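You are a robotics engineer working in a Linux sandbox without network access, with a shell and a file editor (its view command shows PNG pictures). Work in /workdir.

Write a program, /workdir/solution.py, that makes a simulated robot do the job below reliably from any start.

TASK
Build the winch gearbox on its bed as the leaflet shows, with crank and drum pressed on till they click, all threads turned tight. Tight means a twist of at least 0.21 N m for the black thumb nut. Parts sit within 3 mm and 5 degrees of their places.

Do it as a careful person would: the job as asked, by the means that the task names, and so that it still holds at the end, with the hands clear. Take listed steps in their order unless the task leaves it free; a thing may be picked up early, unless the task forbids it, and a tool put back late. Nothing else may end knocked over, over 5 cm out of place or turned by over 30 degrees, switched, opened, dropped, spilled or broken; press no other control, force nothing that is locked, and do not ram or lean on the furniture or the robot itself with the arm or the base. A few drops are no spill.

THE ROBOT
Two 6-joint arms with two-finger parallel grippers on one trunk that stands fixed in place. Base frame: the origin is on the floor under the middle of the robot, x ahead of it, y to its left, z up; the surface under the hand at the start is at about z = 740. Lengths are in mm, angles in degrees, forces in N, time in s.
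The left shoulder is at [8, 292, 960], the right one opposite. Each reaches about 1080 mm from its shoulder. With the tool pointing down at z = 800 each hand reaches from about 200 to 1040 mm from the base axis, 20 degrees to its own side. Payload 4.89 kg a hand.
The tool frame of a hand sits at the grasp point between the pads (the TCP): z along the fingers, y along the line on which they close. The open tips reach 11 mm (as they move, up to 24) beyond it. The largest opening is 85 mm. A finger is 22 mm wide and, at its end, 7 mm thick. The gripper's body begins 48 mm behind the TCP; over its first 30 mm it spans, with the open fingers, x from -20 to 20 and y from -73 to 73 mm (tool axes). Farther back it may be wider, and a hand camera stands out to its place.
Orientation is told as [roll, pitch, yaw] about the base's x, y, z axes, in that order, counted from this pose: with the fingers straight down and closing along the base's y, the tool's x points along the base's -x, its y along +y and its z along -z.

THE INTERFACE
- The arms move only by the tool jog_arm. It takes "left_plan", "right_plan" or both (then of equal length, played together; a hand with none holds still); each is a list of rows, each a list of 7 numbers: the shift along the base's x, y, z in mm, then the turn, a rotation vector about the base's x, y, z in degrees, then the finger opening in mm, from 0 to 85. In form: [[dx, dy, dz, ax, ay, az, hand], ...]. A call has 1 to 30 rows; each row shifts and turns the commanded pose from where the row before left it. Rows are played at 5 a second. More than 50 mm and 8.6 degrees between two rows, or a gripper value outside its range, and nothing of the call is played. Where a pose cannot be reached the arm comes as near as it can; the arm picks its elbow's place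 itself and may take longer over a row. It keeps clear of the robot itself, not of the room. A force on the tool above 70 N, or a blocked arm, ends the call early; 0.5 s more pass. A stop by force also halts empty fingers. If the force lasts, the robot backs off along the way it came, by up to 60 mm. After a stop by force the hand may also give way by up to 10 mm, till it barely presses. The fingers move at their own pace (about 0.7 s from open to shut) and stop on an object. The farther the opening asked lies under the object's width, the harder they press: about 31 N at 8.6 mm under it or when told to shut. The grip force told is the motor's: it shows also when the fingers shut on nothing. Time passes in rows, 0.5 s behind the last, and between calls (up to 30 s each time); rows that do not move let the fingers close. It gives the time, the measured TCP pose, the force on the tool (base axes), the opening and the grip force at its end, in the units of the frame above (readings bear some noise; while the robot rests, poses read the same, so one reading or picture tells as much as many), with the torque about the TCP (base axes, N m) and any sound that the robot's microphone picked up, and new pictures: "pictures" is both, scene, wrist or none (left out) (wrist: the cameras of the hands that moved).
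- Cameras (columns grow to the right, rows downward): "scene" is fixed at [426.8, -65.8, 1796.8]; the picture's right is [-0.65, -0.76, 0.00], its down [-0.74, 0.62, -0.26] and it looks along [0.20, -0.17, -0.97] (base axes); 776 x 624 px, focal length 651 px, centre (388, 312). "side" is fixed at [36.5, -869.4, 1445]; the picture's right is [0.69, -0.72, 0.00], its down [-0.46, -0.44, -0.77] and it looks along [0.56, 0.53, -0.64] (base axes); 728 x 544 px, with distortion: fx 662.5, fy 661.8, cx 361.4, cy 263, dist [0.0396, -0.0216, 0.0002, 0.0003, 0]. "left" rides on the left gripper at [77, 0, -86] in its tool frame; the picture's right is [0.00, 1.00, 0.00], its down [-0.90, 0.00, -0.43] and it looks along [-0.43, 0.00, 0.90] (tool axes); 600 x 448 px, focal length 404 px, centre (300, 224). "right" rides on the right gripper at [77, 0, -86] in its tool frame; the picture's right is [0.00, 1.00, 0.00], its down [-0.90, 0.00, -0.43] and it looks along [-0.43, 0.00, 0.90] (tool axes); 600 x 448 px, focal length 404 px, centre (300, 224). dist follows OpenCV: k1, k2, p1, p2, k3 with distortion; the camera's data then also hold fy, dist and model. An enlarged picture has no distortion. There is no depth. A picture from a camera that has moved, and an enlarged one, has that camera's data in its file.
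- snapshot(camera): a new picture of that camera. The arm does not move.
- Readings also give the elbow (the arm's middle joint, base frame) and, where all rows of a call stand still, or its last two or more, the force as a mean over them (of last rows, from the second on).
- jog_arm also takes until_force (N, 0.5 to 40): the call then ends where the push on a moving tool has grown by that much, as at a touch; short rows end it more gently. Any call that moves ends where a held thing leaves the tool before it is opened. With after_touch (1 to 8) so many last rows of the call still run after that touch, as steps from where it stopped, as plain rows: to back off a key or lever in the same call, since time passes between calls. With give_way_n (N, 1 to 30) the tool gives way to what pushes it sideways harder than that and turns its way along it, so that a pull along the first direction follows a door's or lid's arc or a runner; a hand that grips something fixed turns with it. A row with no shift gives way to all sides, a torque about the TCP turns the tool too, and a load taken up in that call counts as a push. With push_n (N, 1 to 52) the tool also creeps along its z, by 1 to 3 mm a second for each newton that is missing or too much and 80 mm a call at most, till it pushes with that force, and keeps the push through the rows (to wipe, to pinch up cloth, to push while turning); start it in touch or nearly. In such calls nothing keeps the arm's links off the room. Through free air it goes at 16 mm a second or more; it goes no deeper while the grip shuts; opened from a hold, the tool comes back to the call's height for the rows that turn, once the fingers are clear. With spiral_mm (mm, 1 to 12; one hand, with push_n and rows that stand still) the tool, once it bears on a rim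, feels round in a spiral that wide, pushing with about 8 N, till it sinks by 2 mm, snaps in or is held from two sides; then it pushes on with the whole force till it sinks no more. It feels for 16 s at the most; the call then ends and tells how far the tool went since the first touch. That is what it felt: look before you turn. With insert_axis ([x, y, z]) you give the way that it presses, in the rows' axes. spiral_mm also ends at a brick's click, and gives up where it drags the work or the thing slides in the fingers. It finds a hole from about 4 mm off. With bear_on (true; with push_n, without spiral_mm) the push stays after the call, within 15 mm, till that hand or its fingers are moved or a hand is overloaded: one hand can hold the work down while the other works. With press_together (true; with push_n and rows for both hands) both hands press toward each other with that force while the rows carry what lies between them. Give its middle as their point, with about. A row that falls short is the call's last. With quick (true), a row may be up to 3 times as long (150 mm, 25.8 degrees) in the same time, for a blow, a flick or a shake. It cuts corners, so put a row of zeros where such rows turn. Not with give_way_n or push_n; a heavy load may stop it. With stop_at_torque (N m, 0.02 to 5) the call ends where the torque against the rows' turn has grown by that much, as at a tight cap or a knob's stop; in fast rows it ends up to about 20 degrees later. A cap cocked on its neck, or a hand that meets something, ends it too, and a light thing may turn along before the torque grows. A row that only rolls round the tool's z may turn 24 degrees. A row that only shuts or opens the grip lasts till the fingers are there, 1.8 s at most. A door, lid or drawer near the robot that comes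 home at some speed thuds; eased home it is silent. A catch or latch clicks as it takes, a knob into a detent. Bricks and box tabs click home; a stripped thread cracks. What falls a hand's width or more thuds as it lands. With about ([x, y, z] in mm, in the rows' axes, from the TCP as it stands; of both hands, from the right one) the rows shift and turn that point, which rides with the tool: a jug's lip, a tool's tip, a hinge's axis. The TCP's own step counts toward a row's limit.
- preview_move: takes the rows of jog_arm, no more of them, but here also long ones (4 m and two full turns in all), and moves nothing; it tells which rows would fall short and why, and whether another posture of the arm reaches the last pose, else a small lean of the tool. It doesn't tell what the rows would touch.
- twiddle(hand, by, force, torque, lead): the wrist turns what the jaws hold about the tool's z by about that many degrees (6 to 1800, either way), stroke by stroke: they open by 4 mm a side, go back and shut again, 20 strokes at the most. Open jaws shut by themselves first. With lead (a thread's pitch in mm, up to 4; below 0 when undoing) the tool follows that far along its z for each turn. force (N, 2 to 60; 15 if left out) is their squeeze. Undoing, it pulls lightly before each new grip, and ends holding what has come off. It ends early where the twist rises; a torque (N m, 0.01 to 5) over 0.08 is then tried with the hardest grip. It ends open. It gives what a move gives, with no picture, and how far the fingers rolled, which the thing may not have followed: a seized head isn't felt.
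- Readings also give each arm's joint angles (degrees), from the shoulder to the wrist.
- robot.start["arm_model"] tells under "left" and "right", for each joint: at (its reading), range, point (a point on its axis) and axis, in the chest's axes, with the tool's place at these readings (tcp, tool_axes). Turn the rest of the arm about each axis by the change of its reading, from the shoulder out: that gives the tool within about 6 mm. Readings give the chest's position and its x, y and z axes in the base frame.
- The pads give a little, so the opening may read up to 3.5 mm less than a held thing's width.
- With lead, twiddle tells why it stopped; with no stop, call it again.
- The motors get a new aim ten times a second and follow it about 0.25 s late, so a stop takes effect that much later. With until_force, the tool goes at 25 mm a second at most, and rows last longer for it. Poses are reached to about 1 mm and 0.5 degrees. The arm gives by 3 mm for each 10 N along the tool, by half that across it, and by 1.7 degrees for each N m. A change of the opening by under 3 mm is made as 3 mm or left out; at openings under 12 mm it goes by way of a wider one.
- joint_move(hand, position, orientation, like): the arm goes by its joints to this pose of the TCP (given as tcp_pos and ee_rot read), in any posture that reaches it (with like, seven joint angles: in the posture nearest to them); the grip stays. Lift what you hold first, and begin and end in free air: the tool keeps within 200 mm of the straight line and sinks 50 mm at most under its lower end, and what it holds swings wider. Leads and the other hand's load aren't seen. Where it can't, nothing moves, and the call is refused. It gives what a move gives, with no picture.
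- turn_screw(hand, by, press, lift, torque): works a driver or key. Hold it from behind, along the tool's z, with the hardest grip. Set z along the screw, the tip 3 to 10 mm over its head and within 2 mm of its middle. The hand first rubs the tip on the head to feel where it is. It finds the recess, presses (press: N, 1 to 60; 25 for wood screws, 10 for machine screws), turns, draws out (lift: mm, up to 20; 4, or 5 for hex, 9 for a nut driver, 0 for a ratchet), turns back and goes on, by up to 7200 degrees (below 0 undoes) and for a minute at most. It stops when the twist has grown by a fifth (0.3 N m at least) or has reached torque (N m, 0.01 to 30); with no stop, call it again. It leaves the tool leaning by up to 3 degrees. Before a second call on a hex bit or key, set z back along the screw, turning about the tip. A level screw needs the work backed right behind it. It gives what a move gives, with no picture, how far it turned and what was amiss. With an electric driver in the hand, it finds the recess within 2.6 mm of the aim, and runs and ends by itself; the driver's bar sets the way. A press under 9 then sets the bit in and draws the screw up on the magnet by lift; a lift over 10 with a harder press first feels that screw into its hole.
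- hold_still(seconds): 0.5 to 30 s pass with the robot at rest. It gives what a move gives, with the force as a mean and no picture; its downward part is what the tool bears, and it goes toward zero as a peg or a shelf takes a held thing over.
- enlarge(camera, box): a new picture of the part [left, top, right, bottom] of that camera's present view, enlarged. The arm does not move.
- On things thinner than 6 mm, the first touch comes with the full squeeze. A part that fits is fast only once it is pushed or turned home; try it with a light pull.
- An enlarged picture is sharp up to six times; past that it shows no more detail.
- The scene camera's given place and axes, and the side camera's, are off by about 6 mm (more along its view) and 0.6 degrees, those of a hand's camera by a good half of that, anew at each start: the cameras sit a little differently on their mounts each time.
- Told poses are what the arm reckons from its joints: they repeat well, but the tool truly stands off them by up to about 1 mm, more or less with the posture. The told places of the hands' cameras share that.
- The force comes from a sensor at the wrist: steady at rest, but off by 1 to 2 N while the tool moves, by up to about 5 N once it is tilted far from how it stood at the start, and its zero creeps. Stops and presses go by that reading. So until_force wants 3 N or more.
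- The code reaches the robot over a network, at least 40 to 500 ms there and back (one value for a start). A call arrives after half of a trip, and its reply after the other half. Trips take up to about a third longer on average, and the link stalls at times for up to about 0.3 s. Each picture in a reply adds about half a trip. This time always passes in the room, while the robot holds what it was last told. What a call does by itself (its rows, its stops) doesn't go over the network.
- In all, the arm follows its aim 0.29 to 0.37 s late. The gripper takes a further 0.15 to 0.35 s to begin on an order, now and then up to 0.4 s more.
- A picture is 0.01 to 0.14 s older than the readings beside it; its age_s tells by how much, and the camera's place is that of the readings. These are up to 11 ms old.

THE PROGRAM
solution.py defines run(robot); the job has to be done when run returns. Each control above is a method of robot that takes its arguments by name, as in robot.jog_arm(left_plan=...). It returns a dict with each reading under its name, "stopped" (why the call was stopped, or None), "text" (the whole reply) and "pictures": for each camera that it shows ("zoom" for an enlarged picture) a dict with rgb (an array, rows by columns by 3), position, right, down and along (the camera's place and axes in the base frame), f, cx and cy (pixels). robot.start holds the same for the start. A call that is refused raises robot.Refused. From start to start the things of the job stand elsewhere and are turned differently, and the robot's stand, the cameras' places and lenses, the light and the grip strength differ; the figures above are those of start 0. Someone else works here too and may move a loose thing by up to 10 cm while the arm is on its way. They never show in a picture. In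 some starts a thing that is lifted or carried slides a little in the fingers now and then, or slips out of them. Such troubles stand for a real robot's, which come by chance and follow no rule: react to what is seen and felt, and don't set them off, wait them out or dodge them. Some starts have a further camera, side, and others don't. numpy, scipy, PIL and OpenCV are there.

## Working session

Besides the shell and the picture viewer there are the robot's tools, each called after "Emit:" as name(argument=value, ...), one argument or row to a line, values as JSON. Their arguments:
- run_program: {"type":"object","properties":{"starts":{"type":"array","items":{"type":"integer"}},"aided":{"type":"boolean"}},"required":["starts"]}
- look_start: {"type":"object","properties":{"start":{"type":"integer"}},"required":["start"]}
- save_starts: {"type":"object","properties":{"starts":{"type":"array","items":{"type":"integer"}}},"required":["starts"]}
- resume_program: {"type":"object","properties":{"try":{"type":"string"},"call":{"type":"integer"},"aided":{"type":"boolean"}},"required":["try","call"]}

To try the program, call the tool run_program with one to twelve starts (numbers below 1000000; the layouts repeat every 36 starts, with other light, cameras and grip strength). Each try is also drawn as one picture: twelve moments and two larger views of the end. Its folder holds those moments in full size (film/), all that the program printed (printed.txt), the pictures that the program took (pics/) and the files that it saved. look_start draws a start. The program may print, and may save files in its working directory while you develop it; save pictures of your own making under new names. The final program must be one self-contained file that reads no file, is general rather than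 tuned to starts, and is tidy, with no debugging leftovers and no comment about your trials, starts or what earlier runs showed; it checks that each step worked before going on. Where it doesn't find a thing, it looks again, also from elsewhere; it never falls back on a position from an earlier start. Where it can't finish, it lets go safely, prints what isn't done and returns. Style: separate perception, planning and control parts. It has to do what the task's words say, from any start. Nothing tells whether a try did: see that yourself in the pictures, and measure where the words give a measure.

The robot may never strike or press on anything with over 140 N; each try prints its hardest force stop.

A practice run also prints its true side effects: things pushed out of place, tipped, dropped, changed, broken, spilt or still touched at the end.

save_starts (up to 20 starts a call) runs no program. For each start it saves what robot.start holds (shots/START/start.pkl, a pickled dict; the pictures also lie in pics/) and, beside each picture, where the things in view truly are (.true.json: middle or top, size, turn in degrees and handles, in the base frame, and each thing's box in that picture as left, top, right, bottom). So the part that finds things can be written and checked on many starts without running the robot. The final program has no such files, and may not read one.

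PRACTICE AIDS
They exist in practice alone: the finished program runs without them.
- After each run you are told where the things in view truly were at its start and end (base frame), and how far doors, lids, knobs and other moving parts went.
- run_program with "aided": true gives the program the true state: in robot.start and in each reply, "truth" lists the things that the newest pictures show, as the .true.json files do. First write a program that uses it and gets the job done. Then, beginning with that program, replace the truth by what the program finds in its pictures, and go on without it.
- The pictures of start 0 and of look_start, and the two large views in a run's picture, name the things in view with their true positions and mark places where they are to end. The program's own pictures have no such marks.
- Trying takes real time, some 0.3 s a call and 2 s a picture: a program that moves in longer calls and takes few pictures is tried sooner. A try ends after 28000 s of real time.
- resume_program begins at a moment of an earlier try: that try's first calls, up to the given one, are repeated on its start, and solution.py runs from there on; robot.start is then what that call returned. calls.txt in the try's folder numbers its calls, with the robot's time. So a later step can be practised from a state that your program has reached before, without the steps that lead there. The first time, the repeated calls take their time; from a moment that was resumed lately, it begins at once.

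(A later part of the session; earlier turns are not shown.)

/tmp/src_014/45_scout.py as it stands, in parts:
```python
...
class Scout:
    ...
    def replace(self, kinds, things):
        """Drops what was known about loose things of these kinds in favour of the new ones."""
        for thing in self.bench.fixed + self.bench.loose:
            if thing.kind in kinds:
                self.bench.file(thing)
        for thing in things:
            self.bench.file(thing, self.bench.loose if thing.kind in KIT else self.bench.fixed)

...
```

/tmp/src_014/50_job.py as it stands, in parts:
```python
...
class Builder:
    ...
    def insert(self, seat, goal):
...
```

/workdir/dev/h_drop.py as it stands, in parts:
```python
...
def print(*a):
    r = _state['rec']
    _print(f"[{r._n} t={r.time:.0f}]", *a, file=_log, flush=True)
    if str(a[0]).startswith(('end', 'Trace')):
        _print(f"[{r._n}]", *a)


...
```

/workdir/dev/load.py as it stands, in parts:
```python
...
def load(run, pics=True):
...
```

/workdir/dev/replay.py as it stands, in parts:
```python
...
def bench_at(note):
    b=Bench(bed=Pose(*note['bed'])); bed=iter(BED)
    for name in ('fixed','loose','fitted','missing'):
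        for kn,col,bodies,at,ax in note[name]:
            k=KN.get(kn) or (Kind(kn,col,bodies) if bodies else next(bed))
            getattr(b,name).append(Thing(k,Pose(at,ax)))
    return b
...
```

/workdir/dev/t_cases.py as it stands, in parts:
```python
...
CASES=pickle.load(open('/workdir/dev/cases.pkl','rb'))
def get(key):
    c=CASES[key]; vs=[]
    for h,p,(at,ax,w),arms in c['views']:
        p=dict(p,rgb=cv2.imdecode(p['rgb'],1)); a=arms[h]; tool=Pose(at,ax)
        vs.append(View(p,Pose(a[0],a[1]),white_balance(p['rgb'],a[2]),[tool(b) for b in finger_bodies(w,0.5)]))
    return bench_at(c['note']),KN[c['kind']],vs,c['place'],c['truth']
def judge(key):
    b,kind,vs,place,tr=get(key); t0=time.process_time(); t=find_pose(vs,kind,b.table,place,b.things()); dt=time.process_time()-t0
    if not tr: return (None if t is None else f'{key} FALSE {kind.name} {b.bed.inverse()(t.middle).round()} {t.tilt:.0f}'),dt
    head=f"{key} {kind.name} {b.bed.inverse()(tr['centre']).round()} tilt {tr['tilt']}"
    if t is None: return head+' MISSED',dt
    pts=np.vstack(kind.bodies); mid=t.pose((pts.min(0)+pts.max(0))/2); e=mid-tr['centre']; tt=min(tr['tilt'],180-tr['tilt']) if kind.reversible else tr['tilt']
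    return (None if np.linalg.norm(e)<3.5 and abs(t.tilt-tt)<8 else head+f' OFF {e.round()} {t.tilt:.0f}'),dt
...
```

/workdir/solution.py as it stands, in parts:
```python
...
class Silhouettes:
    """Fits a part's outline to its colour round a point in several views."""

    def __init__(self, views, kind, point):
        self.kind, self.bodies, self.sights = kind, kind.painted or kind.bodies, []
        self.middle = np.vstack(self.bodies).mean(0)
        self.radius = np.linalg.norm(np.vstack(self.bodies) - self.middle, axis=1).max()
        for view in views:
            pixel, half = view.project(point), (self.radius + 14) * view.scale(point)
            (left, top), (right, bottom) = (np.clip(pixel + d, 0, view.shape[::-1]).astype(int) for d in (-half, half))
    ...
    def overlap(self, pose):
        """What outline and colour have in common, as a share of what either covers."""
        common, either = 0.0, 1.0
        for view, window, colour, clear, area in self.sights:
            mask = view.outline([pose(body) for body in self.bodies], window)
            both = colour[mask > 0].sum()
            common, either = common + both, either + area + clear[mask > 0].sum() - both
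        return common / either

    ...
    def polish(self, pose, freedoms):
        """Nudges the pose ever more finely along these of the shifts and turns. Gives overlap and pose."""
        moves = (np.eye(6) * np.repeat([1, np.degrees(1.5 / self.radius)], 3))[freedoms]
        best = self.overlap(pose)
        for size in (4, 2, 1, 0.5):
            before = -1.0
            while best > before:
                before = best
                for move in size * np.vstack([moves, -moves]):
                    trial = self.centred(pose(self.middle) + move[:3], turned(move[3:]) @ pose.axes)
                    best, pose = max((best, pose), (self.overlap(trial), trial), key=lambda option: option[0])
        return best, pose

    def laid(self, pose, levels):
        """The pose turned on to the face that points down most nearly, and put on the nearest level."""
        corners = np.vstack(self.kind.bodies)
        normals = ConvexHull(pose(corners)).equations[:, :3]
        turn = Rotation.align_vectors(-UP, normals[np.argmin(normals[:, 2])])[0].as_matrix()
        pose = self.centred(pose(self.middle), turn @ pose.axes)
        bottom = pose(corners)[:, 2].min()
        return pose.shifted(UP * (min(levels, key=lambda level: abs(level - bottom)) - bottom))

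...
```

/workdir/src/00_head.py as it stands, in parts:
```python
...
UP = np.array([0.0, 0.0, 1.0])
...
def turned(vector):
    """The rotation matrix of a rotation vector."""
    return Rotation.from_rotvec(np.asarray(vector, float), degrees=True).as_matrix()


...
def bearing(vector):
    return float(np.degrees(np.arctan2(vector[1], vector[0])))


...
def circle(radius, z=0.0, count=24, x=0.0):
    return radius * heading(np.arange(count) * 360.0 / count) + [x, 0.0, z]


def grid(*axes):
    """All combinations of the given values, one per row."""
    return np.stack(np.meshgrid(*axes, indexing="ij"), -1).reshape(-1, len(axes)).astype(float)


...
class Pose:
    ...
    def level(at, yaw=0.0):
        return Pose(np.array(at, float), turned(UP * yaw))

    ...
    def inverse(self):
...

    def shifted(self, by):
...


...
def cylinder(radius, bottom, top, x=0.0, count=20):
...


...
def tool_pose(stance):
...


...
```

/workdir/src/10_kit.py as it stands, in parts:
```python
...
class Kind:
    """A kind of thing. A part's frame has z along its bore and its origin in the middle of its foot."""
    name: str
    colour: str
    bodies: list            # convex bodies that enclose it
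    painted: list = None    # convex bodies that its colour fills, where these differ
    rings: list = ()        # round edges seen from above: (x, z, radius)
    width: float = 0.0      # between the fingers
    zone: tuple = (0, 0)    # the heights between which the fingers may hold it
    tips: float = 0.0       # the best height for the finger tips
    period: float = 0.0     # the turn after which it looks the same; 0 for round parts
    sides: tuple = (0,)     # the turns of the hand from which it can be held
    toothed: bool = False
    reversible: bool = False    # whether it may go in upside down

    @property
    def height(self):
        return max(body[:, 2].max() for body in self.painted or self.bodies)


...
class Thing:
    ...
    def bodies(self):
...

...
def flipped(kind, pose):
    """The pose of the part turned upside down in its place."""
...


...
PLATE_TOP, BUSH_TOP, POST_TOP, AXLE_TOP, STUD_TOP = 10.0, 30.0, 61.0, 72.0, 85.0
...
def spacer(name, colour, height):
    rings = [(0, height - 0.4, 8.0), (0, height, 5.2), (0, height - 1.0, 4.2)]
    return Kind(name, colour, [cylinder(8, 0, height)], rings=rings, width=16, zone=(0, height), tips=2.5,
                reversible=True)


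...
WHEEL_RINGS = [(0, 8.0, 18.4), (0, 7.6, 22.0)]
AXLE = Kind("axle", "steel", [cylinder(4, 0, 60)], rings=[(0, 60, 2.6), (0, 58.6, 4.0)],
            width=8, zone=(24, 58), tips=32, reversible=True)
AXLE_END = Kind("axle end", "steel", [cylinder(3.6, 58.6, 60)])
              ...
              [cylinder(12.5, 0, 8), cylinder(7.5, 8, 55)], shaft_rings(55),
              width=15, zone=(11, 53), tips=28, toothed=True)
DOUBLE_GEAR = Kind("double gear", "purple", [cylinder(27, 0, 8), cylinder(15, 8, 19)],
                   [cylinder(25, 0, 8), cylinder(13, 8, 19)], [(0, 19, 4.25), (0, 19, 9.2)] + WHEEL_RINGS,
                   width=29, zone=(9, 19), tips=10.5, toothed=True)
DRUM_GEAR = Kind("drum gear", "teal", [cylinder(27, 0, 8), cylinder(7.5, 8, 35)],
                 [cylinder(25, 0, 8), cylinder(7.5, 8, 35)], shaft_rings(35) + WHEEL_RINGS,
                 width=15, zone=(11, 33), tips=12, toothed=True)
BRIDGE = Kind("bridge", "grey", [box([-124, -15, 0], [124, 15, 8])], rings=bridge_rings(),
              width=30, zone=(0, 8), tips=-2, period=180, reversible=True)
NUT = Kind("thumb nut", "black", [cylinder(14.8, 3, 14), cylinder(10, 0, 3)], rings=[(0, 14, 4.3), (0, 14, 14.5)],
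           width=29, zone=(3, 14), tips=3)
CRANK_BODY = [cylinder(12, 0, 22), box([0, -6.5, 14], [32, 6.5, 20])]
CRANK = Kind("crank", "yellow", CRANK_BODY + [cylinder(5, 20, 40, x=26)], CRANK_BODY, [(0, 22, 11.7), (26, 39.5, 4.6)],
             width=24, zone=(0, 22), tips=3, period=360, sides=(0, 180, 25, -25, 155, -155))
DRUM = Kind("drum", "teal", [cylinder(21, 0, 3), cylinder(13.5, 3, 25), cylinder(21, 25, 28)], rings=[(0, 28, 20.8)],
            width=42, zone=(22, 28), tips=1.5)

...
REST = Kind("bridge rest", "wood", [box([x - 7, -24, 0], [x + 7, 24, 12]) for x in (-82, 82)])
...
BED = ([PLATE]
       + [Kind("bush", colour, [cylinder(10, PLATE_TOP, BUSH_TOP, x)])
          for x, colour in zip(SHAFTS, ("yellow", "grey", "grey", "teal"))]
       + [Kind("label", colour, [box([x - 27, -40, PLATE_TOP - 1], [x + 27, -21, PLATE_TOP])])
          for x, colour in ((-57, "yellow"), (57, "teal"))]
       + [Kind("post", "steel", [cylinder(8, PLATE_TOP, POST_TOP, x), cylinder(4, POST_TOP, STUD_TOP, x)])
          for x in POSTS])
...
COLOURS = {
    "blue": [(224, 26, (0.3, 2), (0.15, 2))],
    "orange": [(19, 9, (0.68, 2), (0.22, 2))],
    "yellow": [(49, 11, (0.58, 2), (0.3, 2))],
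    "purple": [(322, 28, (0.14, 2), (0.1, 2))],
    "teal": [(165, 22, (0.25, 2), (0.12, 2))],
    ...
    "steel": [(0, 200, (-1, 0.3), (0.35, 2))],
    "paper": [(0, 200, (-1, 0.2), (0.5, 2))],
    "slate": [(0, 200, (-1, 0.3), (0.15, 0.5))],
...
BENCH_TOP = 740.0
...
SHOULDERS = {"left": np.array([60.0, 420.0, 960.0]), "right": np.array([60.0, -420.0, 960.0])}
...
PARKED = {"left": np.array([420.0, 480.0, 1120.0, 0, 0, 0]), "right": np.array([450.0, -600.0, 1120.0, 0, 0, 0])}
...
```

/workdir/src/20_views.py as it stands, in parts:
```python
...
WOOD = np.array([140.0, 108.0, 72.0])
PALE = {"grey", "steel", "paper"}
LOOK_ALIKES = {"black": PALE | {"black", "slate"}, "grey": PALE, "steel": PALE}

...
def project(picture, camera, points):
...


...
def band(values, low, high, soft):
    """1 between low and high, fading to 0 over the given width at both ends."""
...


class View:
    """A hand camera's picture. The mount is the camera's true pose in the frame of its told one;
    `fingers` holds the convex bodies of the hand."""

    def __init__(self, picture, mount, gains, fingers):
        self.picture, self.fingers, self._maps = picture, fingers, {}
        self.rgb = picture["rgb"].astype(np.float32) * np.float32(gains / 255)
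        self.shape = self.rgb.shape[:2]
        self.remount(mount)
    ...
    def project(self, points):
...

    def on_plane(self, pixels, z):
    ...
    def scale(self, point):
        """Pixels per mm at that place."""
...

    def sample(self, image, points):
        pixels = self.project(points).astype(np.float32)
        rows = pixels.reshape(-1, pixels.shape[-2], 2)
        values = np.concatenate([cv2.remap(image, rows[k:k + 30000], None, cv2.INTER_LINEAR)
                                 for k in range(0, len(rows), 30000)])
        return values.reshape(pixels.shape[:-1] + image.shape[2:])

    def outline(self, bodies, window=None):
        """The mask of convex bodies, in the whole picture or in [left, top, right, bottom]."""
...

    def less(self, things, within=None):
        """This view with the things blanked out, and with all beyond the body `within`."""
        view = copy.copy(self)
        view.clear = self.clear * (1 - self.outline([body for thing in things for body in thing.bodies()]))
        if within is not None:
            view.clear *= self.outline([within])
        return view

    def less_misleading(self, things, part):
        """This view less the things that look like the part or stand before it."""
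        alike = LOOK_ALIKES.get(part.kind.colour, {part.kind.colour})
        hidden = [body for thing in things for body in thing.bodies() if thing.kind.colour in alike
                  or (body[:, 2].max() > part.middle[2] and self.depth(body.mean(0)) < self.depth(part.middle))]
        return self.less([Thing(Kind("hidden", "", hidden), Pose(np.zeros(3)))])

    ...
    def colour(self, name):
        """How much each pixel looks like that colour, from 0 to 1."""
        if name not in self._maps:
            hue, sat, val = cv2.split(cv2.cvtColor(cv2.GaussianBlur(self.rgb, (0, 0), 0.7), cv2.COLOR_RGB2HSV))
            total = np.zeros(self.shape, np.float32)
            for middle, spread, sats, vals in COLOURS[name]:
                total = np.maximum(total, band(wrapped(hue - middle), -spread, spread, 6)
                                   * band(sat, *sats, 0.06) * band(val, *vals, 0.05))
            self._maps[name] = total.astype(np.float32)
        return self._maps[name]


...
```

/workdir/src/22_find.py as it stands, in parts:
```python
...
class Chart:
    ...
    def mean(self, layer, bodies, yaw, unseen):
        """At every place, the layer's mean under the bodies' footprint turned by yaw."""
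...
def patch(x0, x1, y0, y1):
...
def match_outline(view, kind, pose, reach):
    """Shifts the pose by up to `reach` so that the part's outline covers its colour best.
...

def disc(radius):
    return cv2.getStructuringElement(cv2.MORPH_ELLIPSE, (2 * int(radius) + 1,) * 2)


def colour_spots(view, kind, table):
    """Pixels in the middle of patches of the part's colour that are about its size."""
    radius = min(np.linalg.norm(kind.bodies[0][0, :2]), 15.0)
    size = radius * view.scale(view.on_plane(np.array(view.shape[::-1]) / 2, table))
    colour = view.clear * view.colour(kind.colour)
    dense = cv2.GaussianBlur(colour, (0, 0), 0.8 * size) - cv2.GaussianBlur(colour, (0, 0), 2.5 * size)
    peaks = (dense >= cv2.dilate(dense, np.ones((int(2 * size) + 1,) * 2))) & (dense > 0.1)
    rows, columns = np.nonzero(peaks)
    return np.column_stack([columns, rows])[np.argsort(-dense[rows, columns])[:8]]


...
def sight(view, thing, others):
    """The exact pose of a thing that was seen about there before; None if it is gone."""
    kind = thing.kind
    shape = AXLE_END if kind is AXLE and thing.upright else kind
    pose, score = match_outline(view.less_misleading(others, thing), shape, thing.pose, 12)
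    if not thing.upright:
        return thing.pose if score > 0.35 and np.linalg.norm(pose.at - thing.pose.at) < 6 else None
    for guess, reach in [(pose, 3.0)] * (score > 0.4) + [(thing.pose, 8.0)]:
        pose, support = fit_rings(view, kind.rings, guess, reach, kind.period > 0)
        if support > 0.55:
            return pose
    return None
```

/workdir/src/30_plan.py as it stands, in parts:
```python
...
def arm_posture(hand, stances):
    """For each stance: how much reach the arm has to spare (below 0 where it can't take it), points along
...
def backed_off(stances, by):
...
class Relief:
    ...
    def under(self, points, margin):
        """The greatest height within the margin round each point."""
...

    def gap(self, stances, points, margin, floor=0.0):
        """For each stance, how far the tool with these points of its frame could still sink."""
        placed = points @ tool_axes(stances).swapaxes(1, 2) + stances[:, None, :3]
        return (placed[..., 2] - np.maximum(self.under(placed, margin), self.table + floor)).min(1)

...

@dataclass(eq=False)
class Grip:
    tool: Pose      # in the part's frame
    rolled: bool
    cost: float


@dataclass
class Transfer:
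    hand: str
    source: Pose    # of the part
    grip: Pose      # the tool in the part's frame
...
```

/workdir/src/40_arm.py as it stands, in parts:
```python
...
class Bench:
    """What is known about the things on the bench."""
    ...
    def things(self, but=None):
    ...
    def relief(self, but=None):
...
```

View /workdir/dev/t.png

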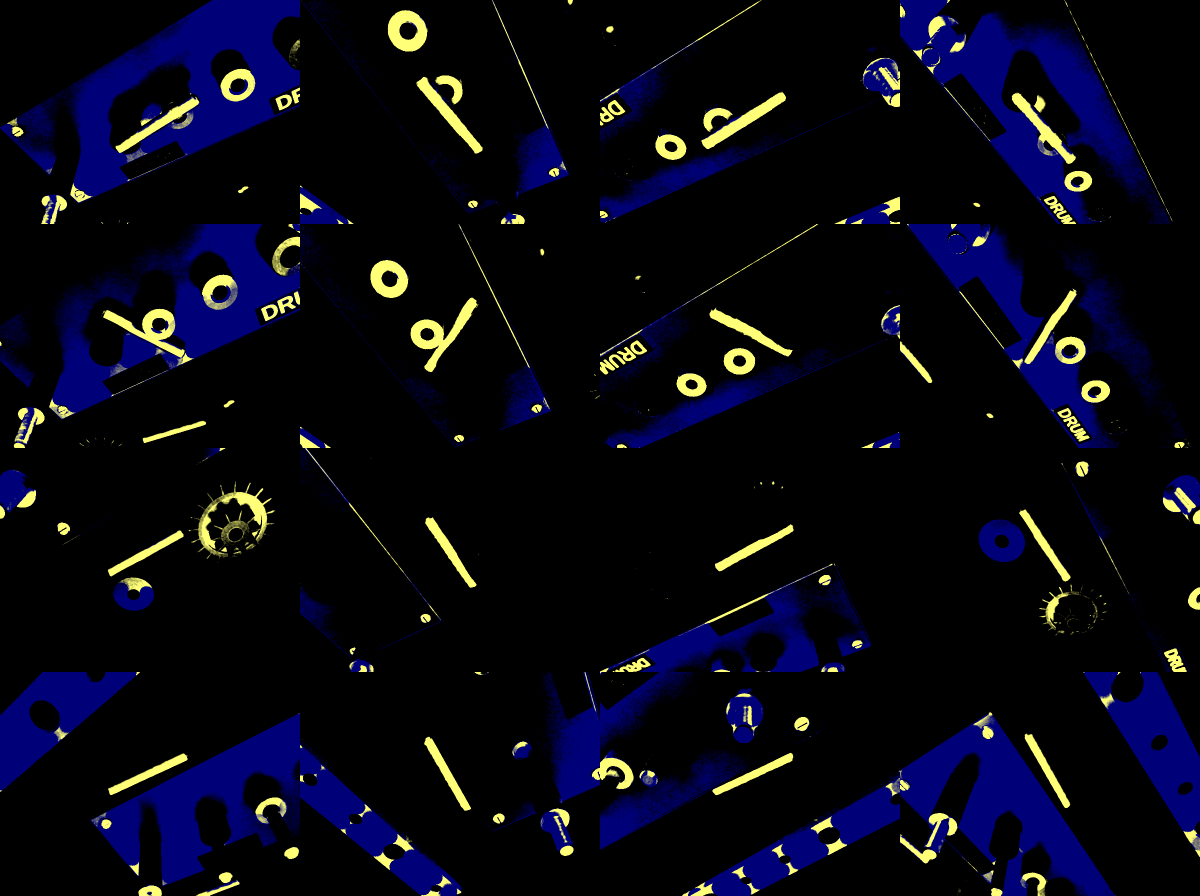

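```bash
cd /workdir/dev && cat > t_x.py <<'EOF'
from replay import *
def room(hand,st):
    o='left' if hand=='right' else 'right'; a,b=SHOULDERS[o][:2],PARKED[o][:2]
    _,links,_=arm_posture(hand,st[None]); P=np.vstack([st[None,:3],links[0][:3]])[:,:2]
    t=np.clip((P-a)@(b-a)/((b-a)@(b-a)),0,1); return np.linalg.norm(P-a-t[:,None]*(b-a),axis=1)
ok=[];bad=[]
for d in sorted(glob.glob('/workdir/runs/01[456]*')):
    R=load(d.split('/')[-1],False)
    for n,name,g,r,note in R:
        if name=='jog_arm':
            h='left' if 'left_plan' in g else 'right'; st=np.append(r[h+'_tcp_pos'],r[h+'_ee_rot']); q=room(h,st)
            (bad if 'other arm' in r['text'] else ok).append((round(q.min()),h,d[-11:],n,st.round(),q.round()))
for x in sorted(ok,key=lambda x:x[0])[:12]: print('ok',*x)
for x in sorted(bad,key=lambda x:-x[0])[:4]: print('bad',*x)
for h in('left','right'): print(h,np.percentile([x[0] for x in ok if x[1]==h],[0,1,5,20]))
b=bench_at(R[60][4])
EOF
python3 t_x.py; python3 - <<'EOF'
import sys; sys.path.insert(0,'/workdir/dev')
from t_cases import *
b,kind,vs,place,tr=get('016_start2:1140')
for v in vs[1:2]:
    m=np.uint8(cv2.GaussianBlur(v.rgb,(0,0),1).min(2)>0.45)
    _,_,st,mid=cv2.connectedComponentsWithStats(m)
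    for s,p in zip(st[1:],mid[1:]):
        if s[4]>80: print(b.bed.inverse()(v.on_plane(p,b.table+10)).round(1),s[2:4]/v.scale(place))
EOF
```

```text
ok 234 right /014_start0 122 [316. 226. 983.  -0.   8.  90.] [234. 277. 321. 365.]
ok 234 right /014_start0 186 [317. 226. 984.   0.   8.  90.] [234. 277. 320. 364.]
ok 257 right 016_start19 491 [722. 339. 851.  -0. -40.  15.] [333. 257. 320. 384.]
ok 261 left /014_start0 46 [ 594. -356.  896.    0.  -29.   10.] [283. 261. 319. 378.]
ok 263 right /014_start0 182 [315. 196. 877.   0.   0. -87.] [263. 336. 382. 428.]
ok 263 left /015_start0 46 [ 596. -356.  896.   -0.  -29.   10.] [284. 263. 321. 380.]
ok 267 right /016_start1 2229 [706. 302. 914.  -0. -27.   0.] [337. 267. 331. 396.]
ok 269 right /014_start0 118 [316. 190. 876.  -0.   0. -57.] [269. 341. 388. 434.]
ok 269 right /016_start1 1985 [706. 301. 915.   0. -27.   0.] [338. 269. 333. 397.]
ok 273 right /014_start0 120 [351. 192. 983.   0.   8.   0.] [273. 345. 395. 446.]
ok 274 right /014_start0 184 [352. 191. 983.  -0.   8.   0.] [274. 345. 395. 445.]
ok 293 right 016_start19 672 [716. 380. 881.   0. -39.  45.] [312. 293. 358. 423.]
bad 322 left /016_start3 404 [ 384. -177.  864.    0.   43. -169.] [356. 322. 373. 425.]
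bad 322 left /016_start3 405 [ 384. -177.  864.    0.   43. -169.] [356. 322. 373. 425.]
bad 322 left /016_start3 406 [ 384. -177.  864.    0.   43. -169.] [356. 322. 373. 425.]
bad 322 left /016_start3 407 [ 384. -177.  864.    0.   43. -169.] [356. 322. 373. 425.]
left [261.   344.58 401.   555.  ]
right [234. 431. 510. 637.]
[-77.   49.7  10. ] [29.44 47.1 ]
[-83.7   2.3  10. ] [9.81 8.83]
[-87.2 123.8  10. ] [105.32  98.12]
[-126.2  -34.1   10. ] [5.23 7.85]
[-158.4    1.3   10. ] [21.91 31.07]
[-126.1   35.3   10. ] [6.87 6.21]
```

```bash
cd /workdir && python3 dev/show.py 016_start3 402 406 | cut -c1-260; python3 - <<'EOF'
import sys; sys.path.insert(0,'/workdir/dev')
from load import *
R=load('016_start3',False)
print(R[404][3]['text'][:1500]); print(R[404][3]['left_elbow'],R[404][3]['right_elbow'])
EOF
```

```text
402 l pick>send>travel>jog_arm 21r[-25 -444 -173 21 13 -114]51  -> 395.0 34.0 946.2 | 0 29 -114 w 51.2 F 0 1 -0  
403 l pick>send>travel>jog_arm 20r[-20 -352 -137 7 -20 -91]51  -> 383.5 -177.4 863.9 | 0 43 -169 w 51.2 F -0 1 -1  
404 l pick>send>travel>jog_arm 10r[-8 -140 -54 -1 -9 -36]51  -> 383.6 -177.3 864.1 | 0 43 -169 w 51.2 F -0 1 -1  
405 l pick>send>travel>jog_arm 12r[-8 -140 -54 -1 -9 -36]51  -> 383.6 -177.3 864.1 | 0 43 -169 w 51.2 F -0 1 -1  
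406 l pick>send>travel>jog_arm 10r[-8 -140 -54 -1 -9 -36]51  -> 383.6 -177.3 864.1 | 0 43 -169 w 51.2 F -0 1 -2  
time_s: 1255.9
left_tcp_pos: [383.6, -177.3, 864.1]
left_ee_rot: [0.4, 43.3, -168.9]
left_ft_force: [-0.4, 0.8, -1.2]
left_moment: [-0.05, -0.18, -0.01]
left_width: 51.2
left_finger_force: 0.0
left_joint angles: [63.7, 38.0, 0.0, 97.4, 149.7, 131.3, -110.7]
left_elbow: [170.2, 181.9, 1294.9]
left hand out of reach, approached as far as the arm can: row 1 (row 1: the arm would meet the other arm; short by 7.0 mm and 2.0 degrees)
right_tcp_pos: [450.2, -599.4, 1120.3]
right_ee_rot: [-0.1, 0.2, -0.3]
right_ft_force: [-0.1, 1.1, 0.3]
right_moment: [-0.16, -0.01, 0.02]
right_width: 85.1
right_finger_force: 0.0
right_joint angles: [-42.7, -11.3, 0.0, 103.4, 92.0, 90.2, -42.4]
right_elbow: [4.2, -358.1, 1377.0]
left joints allow a turn about the tool's z of: [60.0, -280.0]
chest position: [-0.0, -0.1, 959.9]
chest axes: [[1.0, 0.0, 0.0], [0.0, 1.0, 0.0], [0.0, 0.0, 1.0]]
[170.2, 181.9, 1294.9] [4.2, -358.1, 1377.0]
```

```bash
cd /workdir/dev && python3 - <<'EOF'
from replay import *
for h,st in (('left',[383.6,-177.3,864.1,0.4,43.3,-168.9]),('left',[594,-356,896,0,-29,10]),('right',[316,226,983,0,8,90]),('right',[722,339,851,0,-40,15]),('right',PARKED['right']),('left',PARKED['left'])):
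    st=np.array(st,float); print(h,st,'wrist',backed_off(st,242)[:3].round(),'cam',tool_pose(st)([114,0,-105]).round()); print(arm_posture(h,st[None])[1][0].round().tolist())
R=load('016_start3',False); m=R[0][3]['arm_model']
for j in m['right']['joints'] if 'joints' in m['right'] else m['right']: print(j)
EOF
```

```text
left [ 383.6 -177.3  864.1    0.4   43.3 -168.9] wrist [ 220. -208. 1040.] cam [ 394. -174. 1019.]
[[178.0, -121.0, 1015.0], [238.0, -91.0, 1015.0], [298.0, -61.0, 1015.0], [273.0, -12.0, 1071.0], [249.0, 37.0, 1127.0], [225.0, 87.0, 1183.0]]
left [ 594. -356.  896.    0.  -29.   10.] wrist [ 478. -376. 1108.] cam [ 446. -382.  933.]
[[421.0, -298.0, 1084.0], [475.0, -258.0, 1084.0], [529.0, -219.0, 1084.0], [483.0, -156.0, 1087.0], [436.0, -92.0, 1091.0], [390.0, -29.0, 1095.0]]
right [316. 226. 983.   0.   8.  90.] wrist [ 316.  260. 1223.] cam [ 316.  128. 1103.]
[[264.0, 175.0, 1235.0], [322.0, 140.0, 1235.0], [379.0, 105.0, 1235.0], [339.0, 40.0, 1251.0], [299.0, -26.0, 1267.0], [260.0, -91.0, 1284.0]]
right [722. 339. 851.   0. -40.  15.] wrist [ 572.  299. 1036.] cam [572. 299. 858.]
[[515.0, 241.0, 978.0], [563.0, 194.0, 978.0], [611.0, 147.0, 978.0], [558.0, 93.0, 997.0], [505.0, 38.0, 1015.0], [452.0, -17.0, 1034.0]]
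right [ 450. -600. 1120.    0.    0.    0.] wrist [ 450. -600. 1362.] cam [ 336. -600. 1225.]
[[377.0, -532.0, 1362.0], [331.0, -581.0, 1362.0], [286.0, -630.0, 1362.0], [228.0, -577.0, 1365.0], [171.0, -523.0, 1368.0], [113.0, -470.0, 1371.0]]
left [ 420.  480. 1120.    0.    0.    0.] wrist [ 420.  480. 1362.] cam [ 306.  480. 1225.]
[[334.0, 428.0, 1362.0], [300.0, 486.0, 1362.0], [265.0, 543.0, 1362.0], [198.0, 503.0, 1361.0], [131.0, 463.0, 1360.0], [64.0, 422.0, 1359.0]]
at
range
point
axis
slides
tcp
tool_axes
```

```bash
cd /workdir && cp -r src src_016 && python3 - <<'EOF'
def sub(f, a, b, n=1):
    s=open(f).read(); assert s.count(a)==n,(f,a,s.count(a)); open(f,'w').write(s.replace(a,b))
f='src/10_kit.py'
sub(f,'''@dataclass(eq=False)
class Kind:''','''@dataclass
class Girth:
    """A stretch of a part that the pads can hold from both sides."""
    width: float
    low: float
    high: float
    tips: float     # the best height for the finger tips


@dataclass(eq=False)
class Kind:''')
sub(f,'''    width: float = 0.0      # between the fingers
    zone: tuple = (0, 0)    # the heights between which the fingers may hold it
    tips: float = 0.0       # the best height for the finger tips
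''','''    girths: list = ()       # where it can be held; by the first to put it in
''')
sub(f,'''    toothed: bool = False
    reversible: bool = False    # whether it may go in upside down
''','''    bore: float = 4.25      # radius
    capped: bool = False    # whether only its foot shows a dark bore
    toothed: bool = False
    reversible: bool = False    # whether it may go in upside down
''')
sub(f,'''rings=rings, width=16, zone=(0, height), tips=2.5,
                reversible=True)''','''rings=rings, girths=[Girth(16, 0, height, 2.5)], reversible=True)''')
sub(f,'''AXLE = Kind("axle", "steel", [cylinder(4, 0, 60)], rings=[(0, 60, 2.6), (0, 58.6, 4.0)],
            width=8, zone=(24, 58), tips=32, reversible=True)''','''WHEEL = Girth(54, 0, 8, 1)
AXLE = Kind("axle", "glint", [cylinder(4, 0, 60)], rings=[(0, 60, 2.6), (0, 58.6, 4.0)],
            girths=[Girth(8, 24, 58, 32)], reversible=True)''')
sub(f,'''width=15, zone=(11, 53), tips=28, toothed=True''','''girths=[Girth(15, 11, 53, 28)], toothed=True''')
sub(f,'''width=29, zone=(9, 19), tips=10.5, toothed=True''','''girths=[Girth(29, 9, 19, 10.5), WHEEL], toothed=True''')
sub(f,'''width=15, zone=(11, 33), tips=12, toothed=True''','''girths=[Girth(15, 11, 33, 12), WHEEL], toothed=True''')
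sub(f,'''width=30, zone=(0, 8), tips=-2, period=180''','''girths=[Girth(30, 0, 8, -2)], period=180''')
sub(f,'''width=29, zone=(3, 14), tips=3)''','''girths=[Girth(29, 3, 14, 3)], capped=True)''')
sub(f,'''width=24, zone=(0, 22), tips=3, period=360, sides=(0, 180, 25, -25, 155, -155))''','''girths=[Girth(24, 0, 22, 3)], period=360, sides=(0, 180, 25, -25, 155, -155, 90, -90), bore=7.5, capped=True)''')
sub(f,'''width=42, zone=(22, 28), tips=1.5)''','''girths=[Girth(42, 22, 28, 1.5)], bore=7.5, capped=True)''')
sub(f,'''       + [Kind("post",''','''       + [Kind("screw", "steel", [cylinder(4.5, PLATE_TOP - 1, PLATE_TOP, x) + [0, y, 0]]) for x, y in grid([-126, 126], [-35, 35])]
       + [Kind("post",''')
sub(f,'''    "paper":''','''    "glint": [(0, 200, (-1, 0.3), (0.35, 2))],
    "paper":''')

f='src/20_views.py'
sub(f,'''PALE = {"grey", "steel", "paper"}
LOOK_ALIKES = {"black": PALE | {"black", "slate"}, "grey": PALE, "steel": PALE}''','''PALE = {"grey", "steel", "glint", "paper"}
LOOK_ALIKES = {"black": PALE | {"black", "slate"}, "grey": PALE, "steel": PALE, "glint": set(COLOURS) - {"slate", "wood"}}''')
sub(f,'''    def sample(self, image, points):''','''    def bench_scale(self):
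        return self.scale(self.on_plane(np.array(self.shape[::-1]) / 2, BENCH_TOP))

    def sample(self, image, points):''')
sub(f,'''        view.clear = self.clear * (1 - self.outline([body for thing in things for body in thing.bodies()]))
''','''        hidden = self.outline([body for thing in things for body in thing.bodies()])
        view.clear = self.clear * (1 - cv2.dilate(hidden, disc(margin * self.bench_scale())))
''')
sub(f,'''    def less(self, things, within=None):
        """This view with the things blanked out, and with all beyond the body `within`."""''','''    def less(self, things, margin=0.0, within=None):
        """This view with the things and a margin round them blanked out, and with all beyond the body `within`."""''')
sub(f,'''        return self.less([Thing(Kind("hidden", "", hidden), Pose(np.zeros(3)))])''','''        return self.less([Thing(Kind("hidden", "", hidden), Pose(np.zeros(3)))], 1.0)''')
sub(f,'''        """How much each pixel looks like that colour, from 0 to 1."""
        if name not in self._maps:
            hue, sat, val = cv2.split(cv2.cvtColor(cv2.GaussianBlur(self.rgb, (0, 0), 0.7), cv2.COLOR_RGB2HSV))
''','''        """How much each pixel looks like that colour, from 0 to 1. A glint must also be a narrow
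        streak that is brighter than its surroundings."""
        if name not in self._maps:
            rgb = cv2.GaussianBlur(self.rgb, (0, 0), 0.7)
            hue, sat, val = cv2.split(cv2.cvtColor(rgb, cv2.COLOR_RGB2HSV))
''')
sub(f,'''            self._maps[name] = total.astype(np.float32)
''','''            if name == "glint":
                rise = cv2.morphologyEx(rgb.min(2), cv2.MORPH_TOPHAT, disc(5 * self.bench_scale()))
                total *= band(rise / (rgb.min(2) + 0.05), 0.27, 2, 0.1)
            self._maps[name] = total.astype(np.float32)
''')
sub(f,'''class View:''','''def disc(radius):
    return cv2.getStructuringElement(cv2.MORPH_ELLIPSE, (2 * int(radius) + 1,) * 2)


class View:''')
f='src/22_find.py'
sub(f,'''def disc(radius):
    return cv2.getStructuringElement(cv2.MORPH_ELLIPSE, (2 * int(radius) + 1,) * 2)


''','')
sub(f,'''def colour_spots(view, kind, table):''','''def colour_spots(view, kind):''')
sub(f,'''radius * view.scale(view.on_plane(np.array(view.shape[::-1]) / 2, table))''','''radius * view.bench_scale()''')
sub(f,'''colour_spots(view, kind, table):''','''colour_spots(view, kind):''')
sub(f,'''    pose, score = match_outline(view.less_misleading(others, thing), shape, thing.pose, 12)''','''    pose, score = match_outline(view.less_misleading(others, Thing(shape, thing.pose)), shape, thing.pose, 12)''')
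EOF
cat > src/24_fallen.py <<'EOF'
# ======================================================================================
# Perception: parts that were moved or have fallen, in any pose
# ======================================================================================

def colour_patches(view, shape, z):
    """Patches of the shape's colour that could be it, at about that height: the pixel in the middle
    of each, and by what factor its area is off."""
    usual = ConvexHull(np.vstack(shape.painted or shape.bodies)).area / 4
    mask = cv2.morphologyEx(np.uint8(view.colour(shape.colour) > 0.5), cv2.MORPH_CLOSE, disc(1.5 * view.bench_scale()))
    _, _, stats, middles = cv2.connectedComponentsWithStats(mask * np.uint8(view.clear))
    shares = [area / view.scale(view.on_plane(middle, z)) ** 2 / usual for area, middle in zip(stats[1:, 4], middles[1:])]
    return [(middle, max(share, 1 / share)) for middle, share in zip(middles[1:], shares) if 0.15 < share < 2.6]


def likely_places(views, kind, table, near):
    """Where the views show something like the part, best first, each with the shape that is seen.
    A standing axle mirrors the bench and shows only its end."""
    ranked, places = [], []
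    for shape, z in [(kind, table + 12)] + [(AXLE_END, table + AXLE.height)] * (kind is AXLE):
        for view in views:
            for pixel, odd in colour_patches(view, shape, z):
                place = view.on_plane(pixel, z)
                ranked.append((np.linalg.norm(place - near) + 60 * odd, shape, place))
    for _, shape, place in sorted(ranked, key=lambda item: item[0]):
        if all(np.linalg.norm(place - other) > 35 for _, other in places):
            places.append((shape, place))
    return places


def triangulate(views, shape, near):
    """The point near this one at which the rays to patches of the shape's colour meet; None if they don't."""
    planes, sums = [], []
    for view in views:
        patches = [(np.linalg.norm(view.on_plane(pixel, near[2]) - near) + 8 * odd, pixel)
                   for pixel, odd in colour_patches(view, shape, near[2])]
        if patches:
            ray = view.on_plane(min(patches, key=lambda patch: patch[0])[1], near[2]) - view.camera.at
            planes.append(np.eye(3) - np.outer(ray, ray) / (ray @ ray))
            sums.append(planes[-1] @ view.camera.at)
    point = np.linalg.solve(sum(planes) + 0.003 * np.eye(3), sum(sums) + 0.003 * near)
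    return point if len(planes) > 1 and np.linalg.norm(point - near) < 80 else None


class Silhouettes:
    """Fits a part's outline to its colour round a point in several views."""

    def __init__(self, views, kind, point):
        self.views, self.kind, self.bodies, self.sights = views, kind, kind.painted or kind.bodies, []
        self.middle = np.vstack(self.bodies).mean(0)
        self.radius = np.linalg.norm(np.vstack(self.bodies) - self.middle, axis=1).max()
        for view in views:
            pixel, half = view.project(point), (self.radius + 14) * view.scale(point)
            (left, top), (right, bottom) = (np.clip(pixel + d, 0, view.shape[::-1]).astype(int) for d in (-half, half))
            if right > left and bottom > top:
                colour, clear = (image[top:bottom, left:right] for image in (view.colour(kind.colour), view.clear))
                colour = clear * cv2.morphologyEx(colour, cv2.MORPH_CLOSE, disc(2 * view.scale(point)))
                self.sights.append((view, (left, top, right, bottom), colour.copy(), clear.copy(), colour.sum()))

    def overlap(self, pose):
        """What outline and colour have in common, as a share of what either covers."""
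        common, either = 0.0, 1.0
        for view, window, colour, clear, area in self.sights:
            mask = view.outline([pose(body) for body in self.bodies], window)
            both = colour[mask > 0].sum()
            common, either = common + both, either + area + clear[mask > 0].sum() - both
        return common / either

    def bores(self, pose):
        """How well the ends of the part bear this pose out, by a dark bore where it has one.
        The outline alone hardly tells which way up a part is."""
        evidence = 0.0
        for end, sign in ((pose, 1), (flipped(self.kind, pose), -1 if self.kind.capped else 1)):
            for view in self.views:
                sight_line = view.camera.at - end.at
                facing = -end.axes[:, 2] @ sight_line / np.linalg.norm(sight_line)
                bore, face = (end(circle(share * self.kind.bore)) for share in (0.55, 1.4))
                if facing > 0.25 and view.sample(view.clear, face).mean() > 0.7:
                    evidence += sign * facing * (0.8 - min(view.sample(view.rgb, bore).mean() / view.sample(view.rgb, face).mean(), 1.2))
        return 0.0 if self.kind.reversible else evidence / len(self.views)

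    def centred(self, point, axes):
        return Pose(point - axes @ self.middle, axes)

    def polish(self, pose, freedoms):
        """Nudges the pose ever more finely along these of the shifts and turns."""
        moves = (np.eye(6) * np.repeat([1, np.degrees(1.5 / self.radius)], 3))[freedoms]
        best = self.overlap(pose)
        for size in (4, 2, 1, 0.5):
            before = -1.0
            while best > before:
                before = best
                for move in size * np.vstack([moves, -moves]):
                    trial = self.centred(pose(self.middle) + move[:3], turned(move[3:]) @ pose.axes)
                    best, pose = max((best, pose), (self.overlap(trial), trial), key=lambda option: option[0])
        return pose

    def laid(self, pose, levels):
        """The pose turned on to the face that points down most nearly, and put on the nearest level."""
        corners = np.vstack(self.kind.bodies)
        normals = ConvexHull(pose(corners)).equations[:, :3]
        turn = Rotation.align_vectors(-UP, normals[np.argmin(normals[:, 2])])[0].as_matrix()
        pose = self.centred(pose(self.middle), turn @ pose.axes)
        bottom = pose(corners)[:, 2].min()
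        return pose.shifted(UP * (min(levels, key=lambda level: abs(level - bottom)) - bottom))

    def fit(self, point, levels):
        """The likeliest pose; lying flat on one of the levels counts in its favour."""
        turns = np.arange(0, self.kind.period or 1, 30)
        angles = [(turn, tilt, yaw) for turn in turns for tilt in range(0, 181, 18)
                  for yaw in np.linspace(0, 360, 1 + int(19 * np.sin(np.radians(tilt))), endpoint=False)]
        trials = [self.centred(point, axes) for axes in Rotation.from_euler("zyz", angles, degrees=True).as_matrix()]
        starts = []
        for pose in sorted(trials, key=self.overlap, reverse=True):
            if len(starts) < 6 and all(self.angle(pose, other) > 40 for other in starts):
                starts.append(pose)
        free = [self.polish(pose, range(6)) for pose in starts]
        best = max(free, key=self.overlap)
        free.append(self.polish(self.centred(best(self.middle), flipped(self.kind, best).axes), range(6)))
        options = [(pose, 0.0) for pose in free] + [(self.polish(self.laid(pose, levels), [0, 1, 5]), 0.04) for pose in free]
        return max(options, key=lambda option: self.overlap(option[0]) + 0.3 * self.bores(option[0]) + option[1])[0]

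    def angle(self, a, b):
        cosines = (a.axes * b.axes).sum(0)[[0, 2] if self.kind.period else [2]]
        return np.degrees(np.arccos(np.clip((np.abs(cosines) if self.kind.reversible else cosines).min(), -1, 1)))


def find_pose(views, shape, near, known, levels_at):
    """The part that shows this shape near that point, however it lies; None if there is none.
    levels_at(point) gives the heights of what it could lie on."""
    def cleared(point):
        rough = Thing(shape, Pose(point - UP * shape.height / 2))
        return [view.less_misleading(known, rough) for view in views]

    point = triangulate(cleared(near), shape, near)
    if point is None:
        return None
    if shape is AXLE_END:
        feet = [level for level in levels_at(point) if abs(point[2] - level - AXLE.height) < 4]
        return Thing(AXLE, Pose(np.append(point[:2], feet[0]))) if feet else None
    outlines = Silhouettes(cleared(point), shape, point)
    pose = outlines.fit(point, levels_at(point) + [levels_at(point)[0] + REST.height] * (shape is BRIDGE))
    if outlines.overlap(pose) < 0.47:
        return None
    if shape.reversible and pose.axes[2, 2] < 0:
        pose = flipped(shape, pose)
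    return Thing(shape, pose if shape.period else pose @ Pose.level([0, 0, 0], bearing(pose.axes[2])))
EOF
python3 - <<'EOF'
def sub(f, a, b, n=1):
    s=open(f).read(); assert s.count(a)==n,(f,a,s.count(a)); open(f,'w').write(s.replace(a,b))
sub('/workdir/src/30_plan.py','''    def gap(self, stances,''','''    def levels(self, point):
        """The heights on which something at this point could lie, the bench first."""
        return sorted({self.table, *np.round(self.under(point + circle(10), 0), 1)})

    def gap(self, stances,''')
sub('/workdir/dev/t_cases.py','find_pose(vs,kind,b.table,place,b.things())','find_pose(vs,kind,place,b.things(),b.relief().levels)')
sub('/workdir/dev/replay.py',"""    b=Bench(bed=Pose(*note['bed'])); bed=iter(BED)
""","""    b=Bench(bed=Pose(*note['bed'])); old=not any(x[0]=='screw' for x in note['fixed']); bed=iter([k for k in BED if not(old and k.name=='screw')])
""")
sub('/workdir/dev/replay.py',"""    return b
""","""    if old and len(b.fixed)>1: b.fixed+=[Thing(k,b.bed) for k in BED if k.name=='screw']
    return b
""")
EOF
cd dev && time python3 t_cases.py
```

```text
016_start1:124 FALSE axle [-34.   3.  34.] 90
016_start15:203 thumb nut [175. -70.   7.] tilt 0 OFF [-0.  1.  2.] 180
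016_start15:223 thumb nut [-100.  -82.    7.] tilt 0 OFF [0. 1. 2.] 180
016_start16:267 FALSE long spacer [289. 145.   8.] 90
016_start16:289 FALSE long spacer [326.  80.  10.] 0
016_start16:321 FALSE crank pinion [ -48. -103.   27.] 0
016_start16:360 FALSE double gear [-29. -62.  16.] 18
016_start17:213 thumb nut [204. 179.   7.] tilt 0 OFF [-1. -0.  3.] 177
016_start19:467 thumb nut [-126.  -27.   19.] tilt 180 MISSED
016_start19:487 FALSE thumb nut [-626.  -62.  100.] 165
016_start19:638 thumb nut [-126.  -27.   19.] tilt 180 MISSED
016_start2:87 FALSE axle [-150.  297.   81.] 89
016_start3:345 thumb nut [  28. -149.    7.] tilt 0 OFF [-1.  1.  2.] 180
016_start4:205 thumb nut [  12. -134.    8.] tilt 0 OFF [1. 0. 2.] 178
78 cases, 44 with truth, 14 bad; cpu [0.7 2.1]
real	0m29.691s
user	0m56.616s
sys	0m1.631s
```

```bash
cd /workdir/dev && cat > t_x.py <<'EOF'
from t_cases import *
for key,c in CASES.items():
    if c['kind']=='thumb nut' and c['truth']:
        b,kind,vs,place,tr=get(key)
        if tr['tilt'] not in (0,180): continue
        top=np.array(tr['centre'])+[0,0,7]
        print(key,tr['tilt'],[np.round([v.sample(v.rgb,top+circle(r)).mean()/v.sample(v.rgb,top+circle(11)).mean() for r in (2.3,6)],2).tolist() for v in vs])
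EOF
python3 t_x.py
```

```text
016_start15:203 0 [[0.25, 1.0099999904632568], [0.550000011920929, 0.9900000095367432], [0.36000001430511475, 1.0099999904632568], [0.18000000715255737, 1.0399999618530273]]
016_start15:223 0 [[0.3199999928474426, 1.0099999904632568], [0.5, 0.9900000095367432], [0.33000001311302185, 1.0099999904632568], [0.14000000059604645, 1.0199999809265137]]
016_start17:213 0 [[0.1599999964237213, 1.0099999904632568], [0.3100000023841858, 1.0], [0.33000001311302185, 1.0], [0.1899999976158142, 1.0099999904632568]]
016_start19:467 180 [[0.9100000262260437, 0.9200000166893005], [0.25999999046325684, 2.3399999141693115], [0.15000000596046448, 2.1700000762939453], [0.20999999344348907, 1.7000000476837158]]
016_start19:638 180 [[0.699999988079071, 0.9399999976158142], [0.23999999463558197, 2.4800000190734863], [0.18000000715255737, 2.1600000858306885], [0.20999999344348907, 1.7799999713897705]]
016_start3:345 0 [[0.20000000298023224, 1.0099999904632568], [0.6200000047683716, 0.9900000095367432], [0.20999999344348907, 1.0099999904632568], [0.14000000059604645, 1.0199999809265137]]
016_start4:205 0 [[0.20000000298023224, 1.0099999904632568], [0.44999998807907104, 0.9900000095367432], [0.4399999976158142, 0.9900000095367432], [0.12999999523162842, 1.0099999904632568]]
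```

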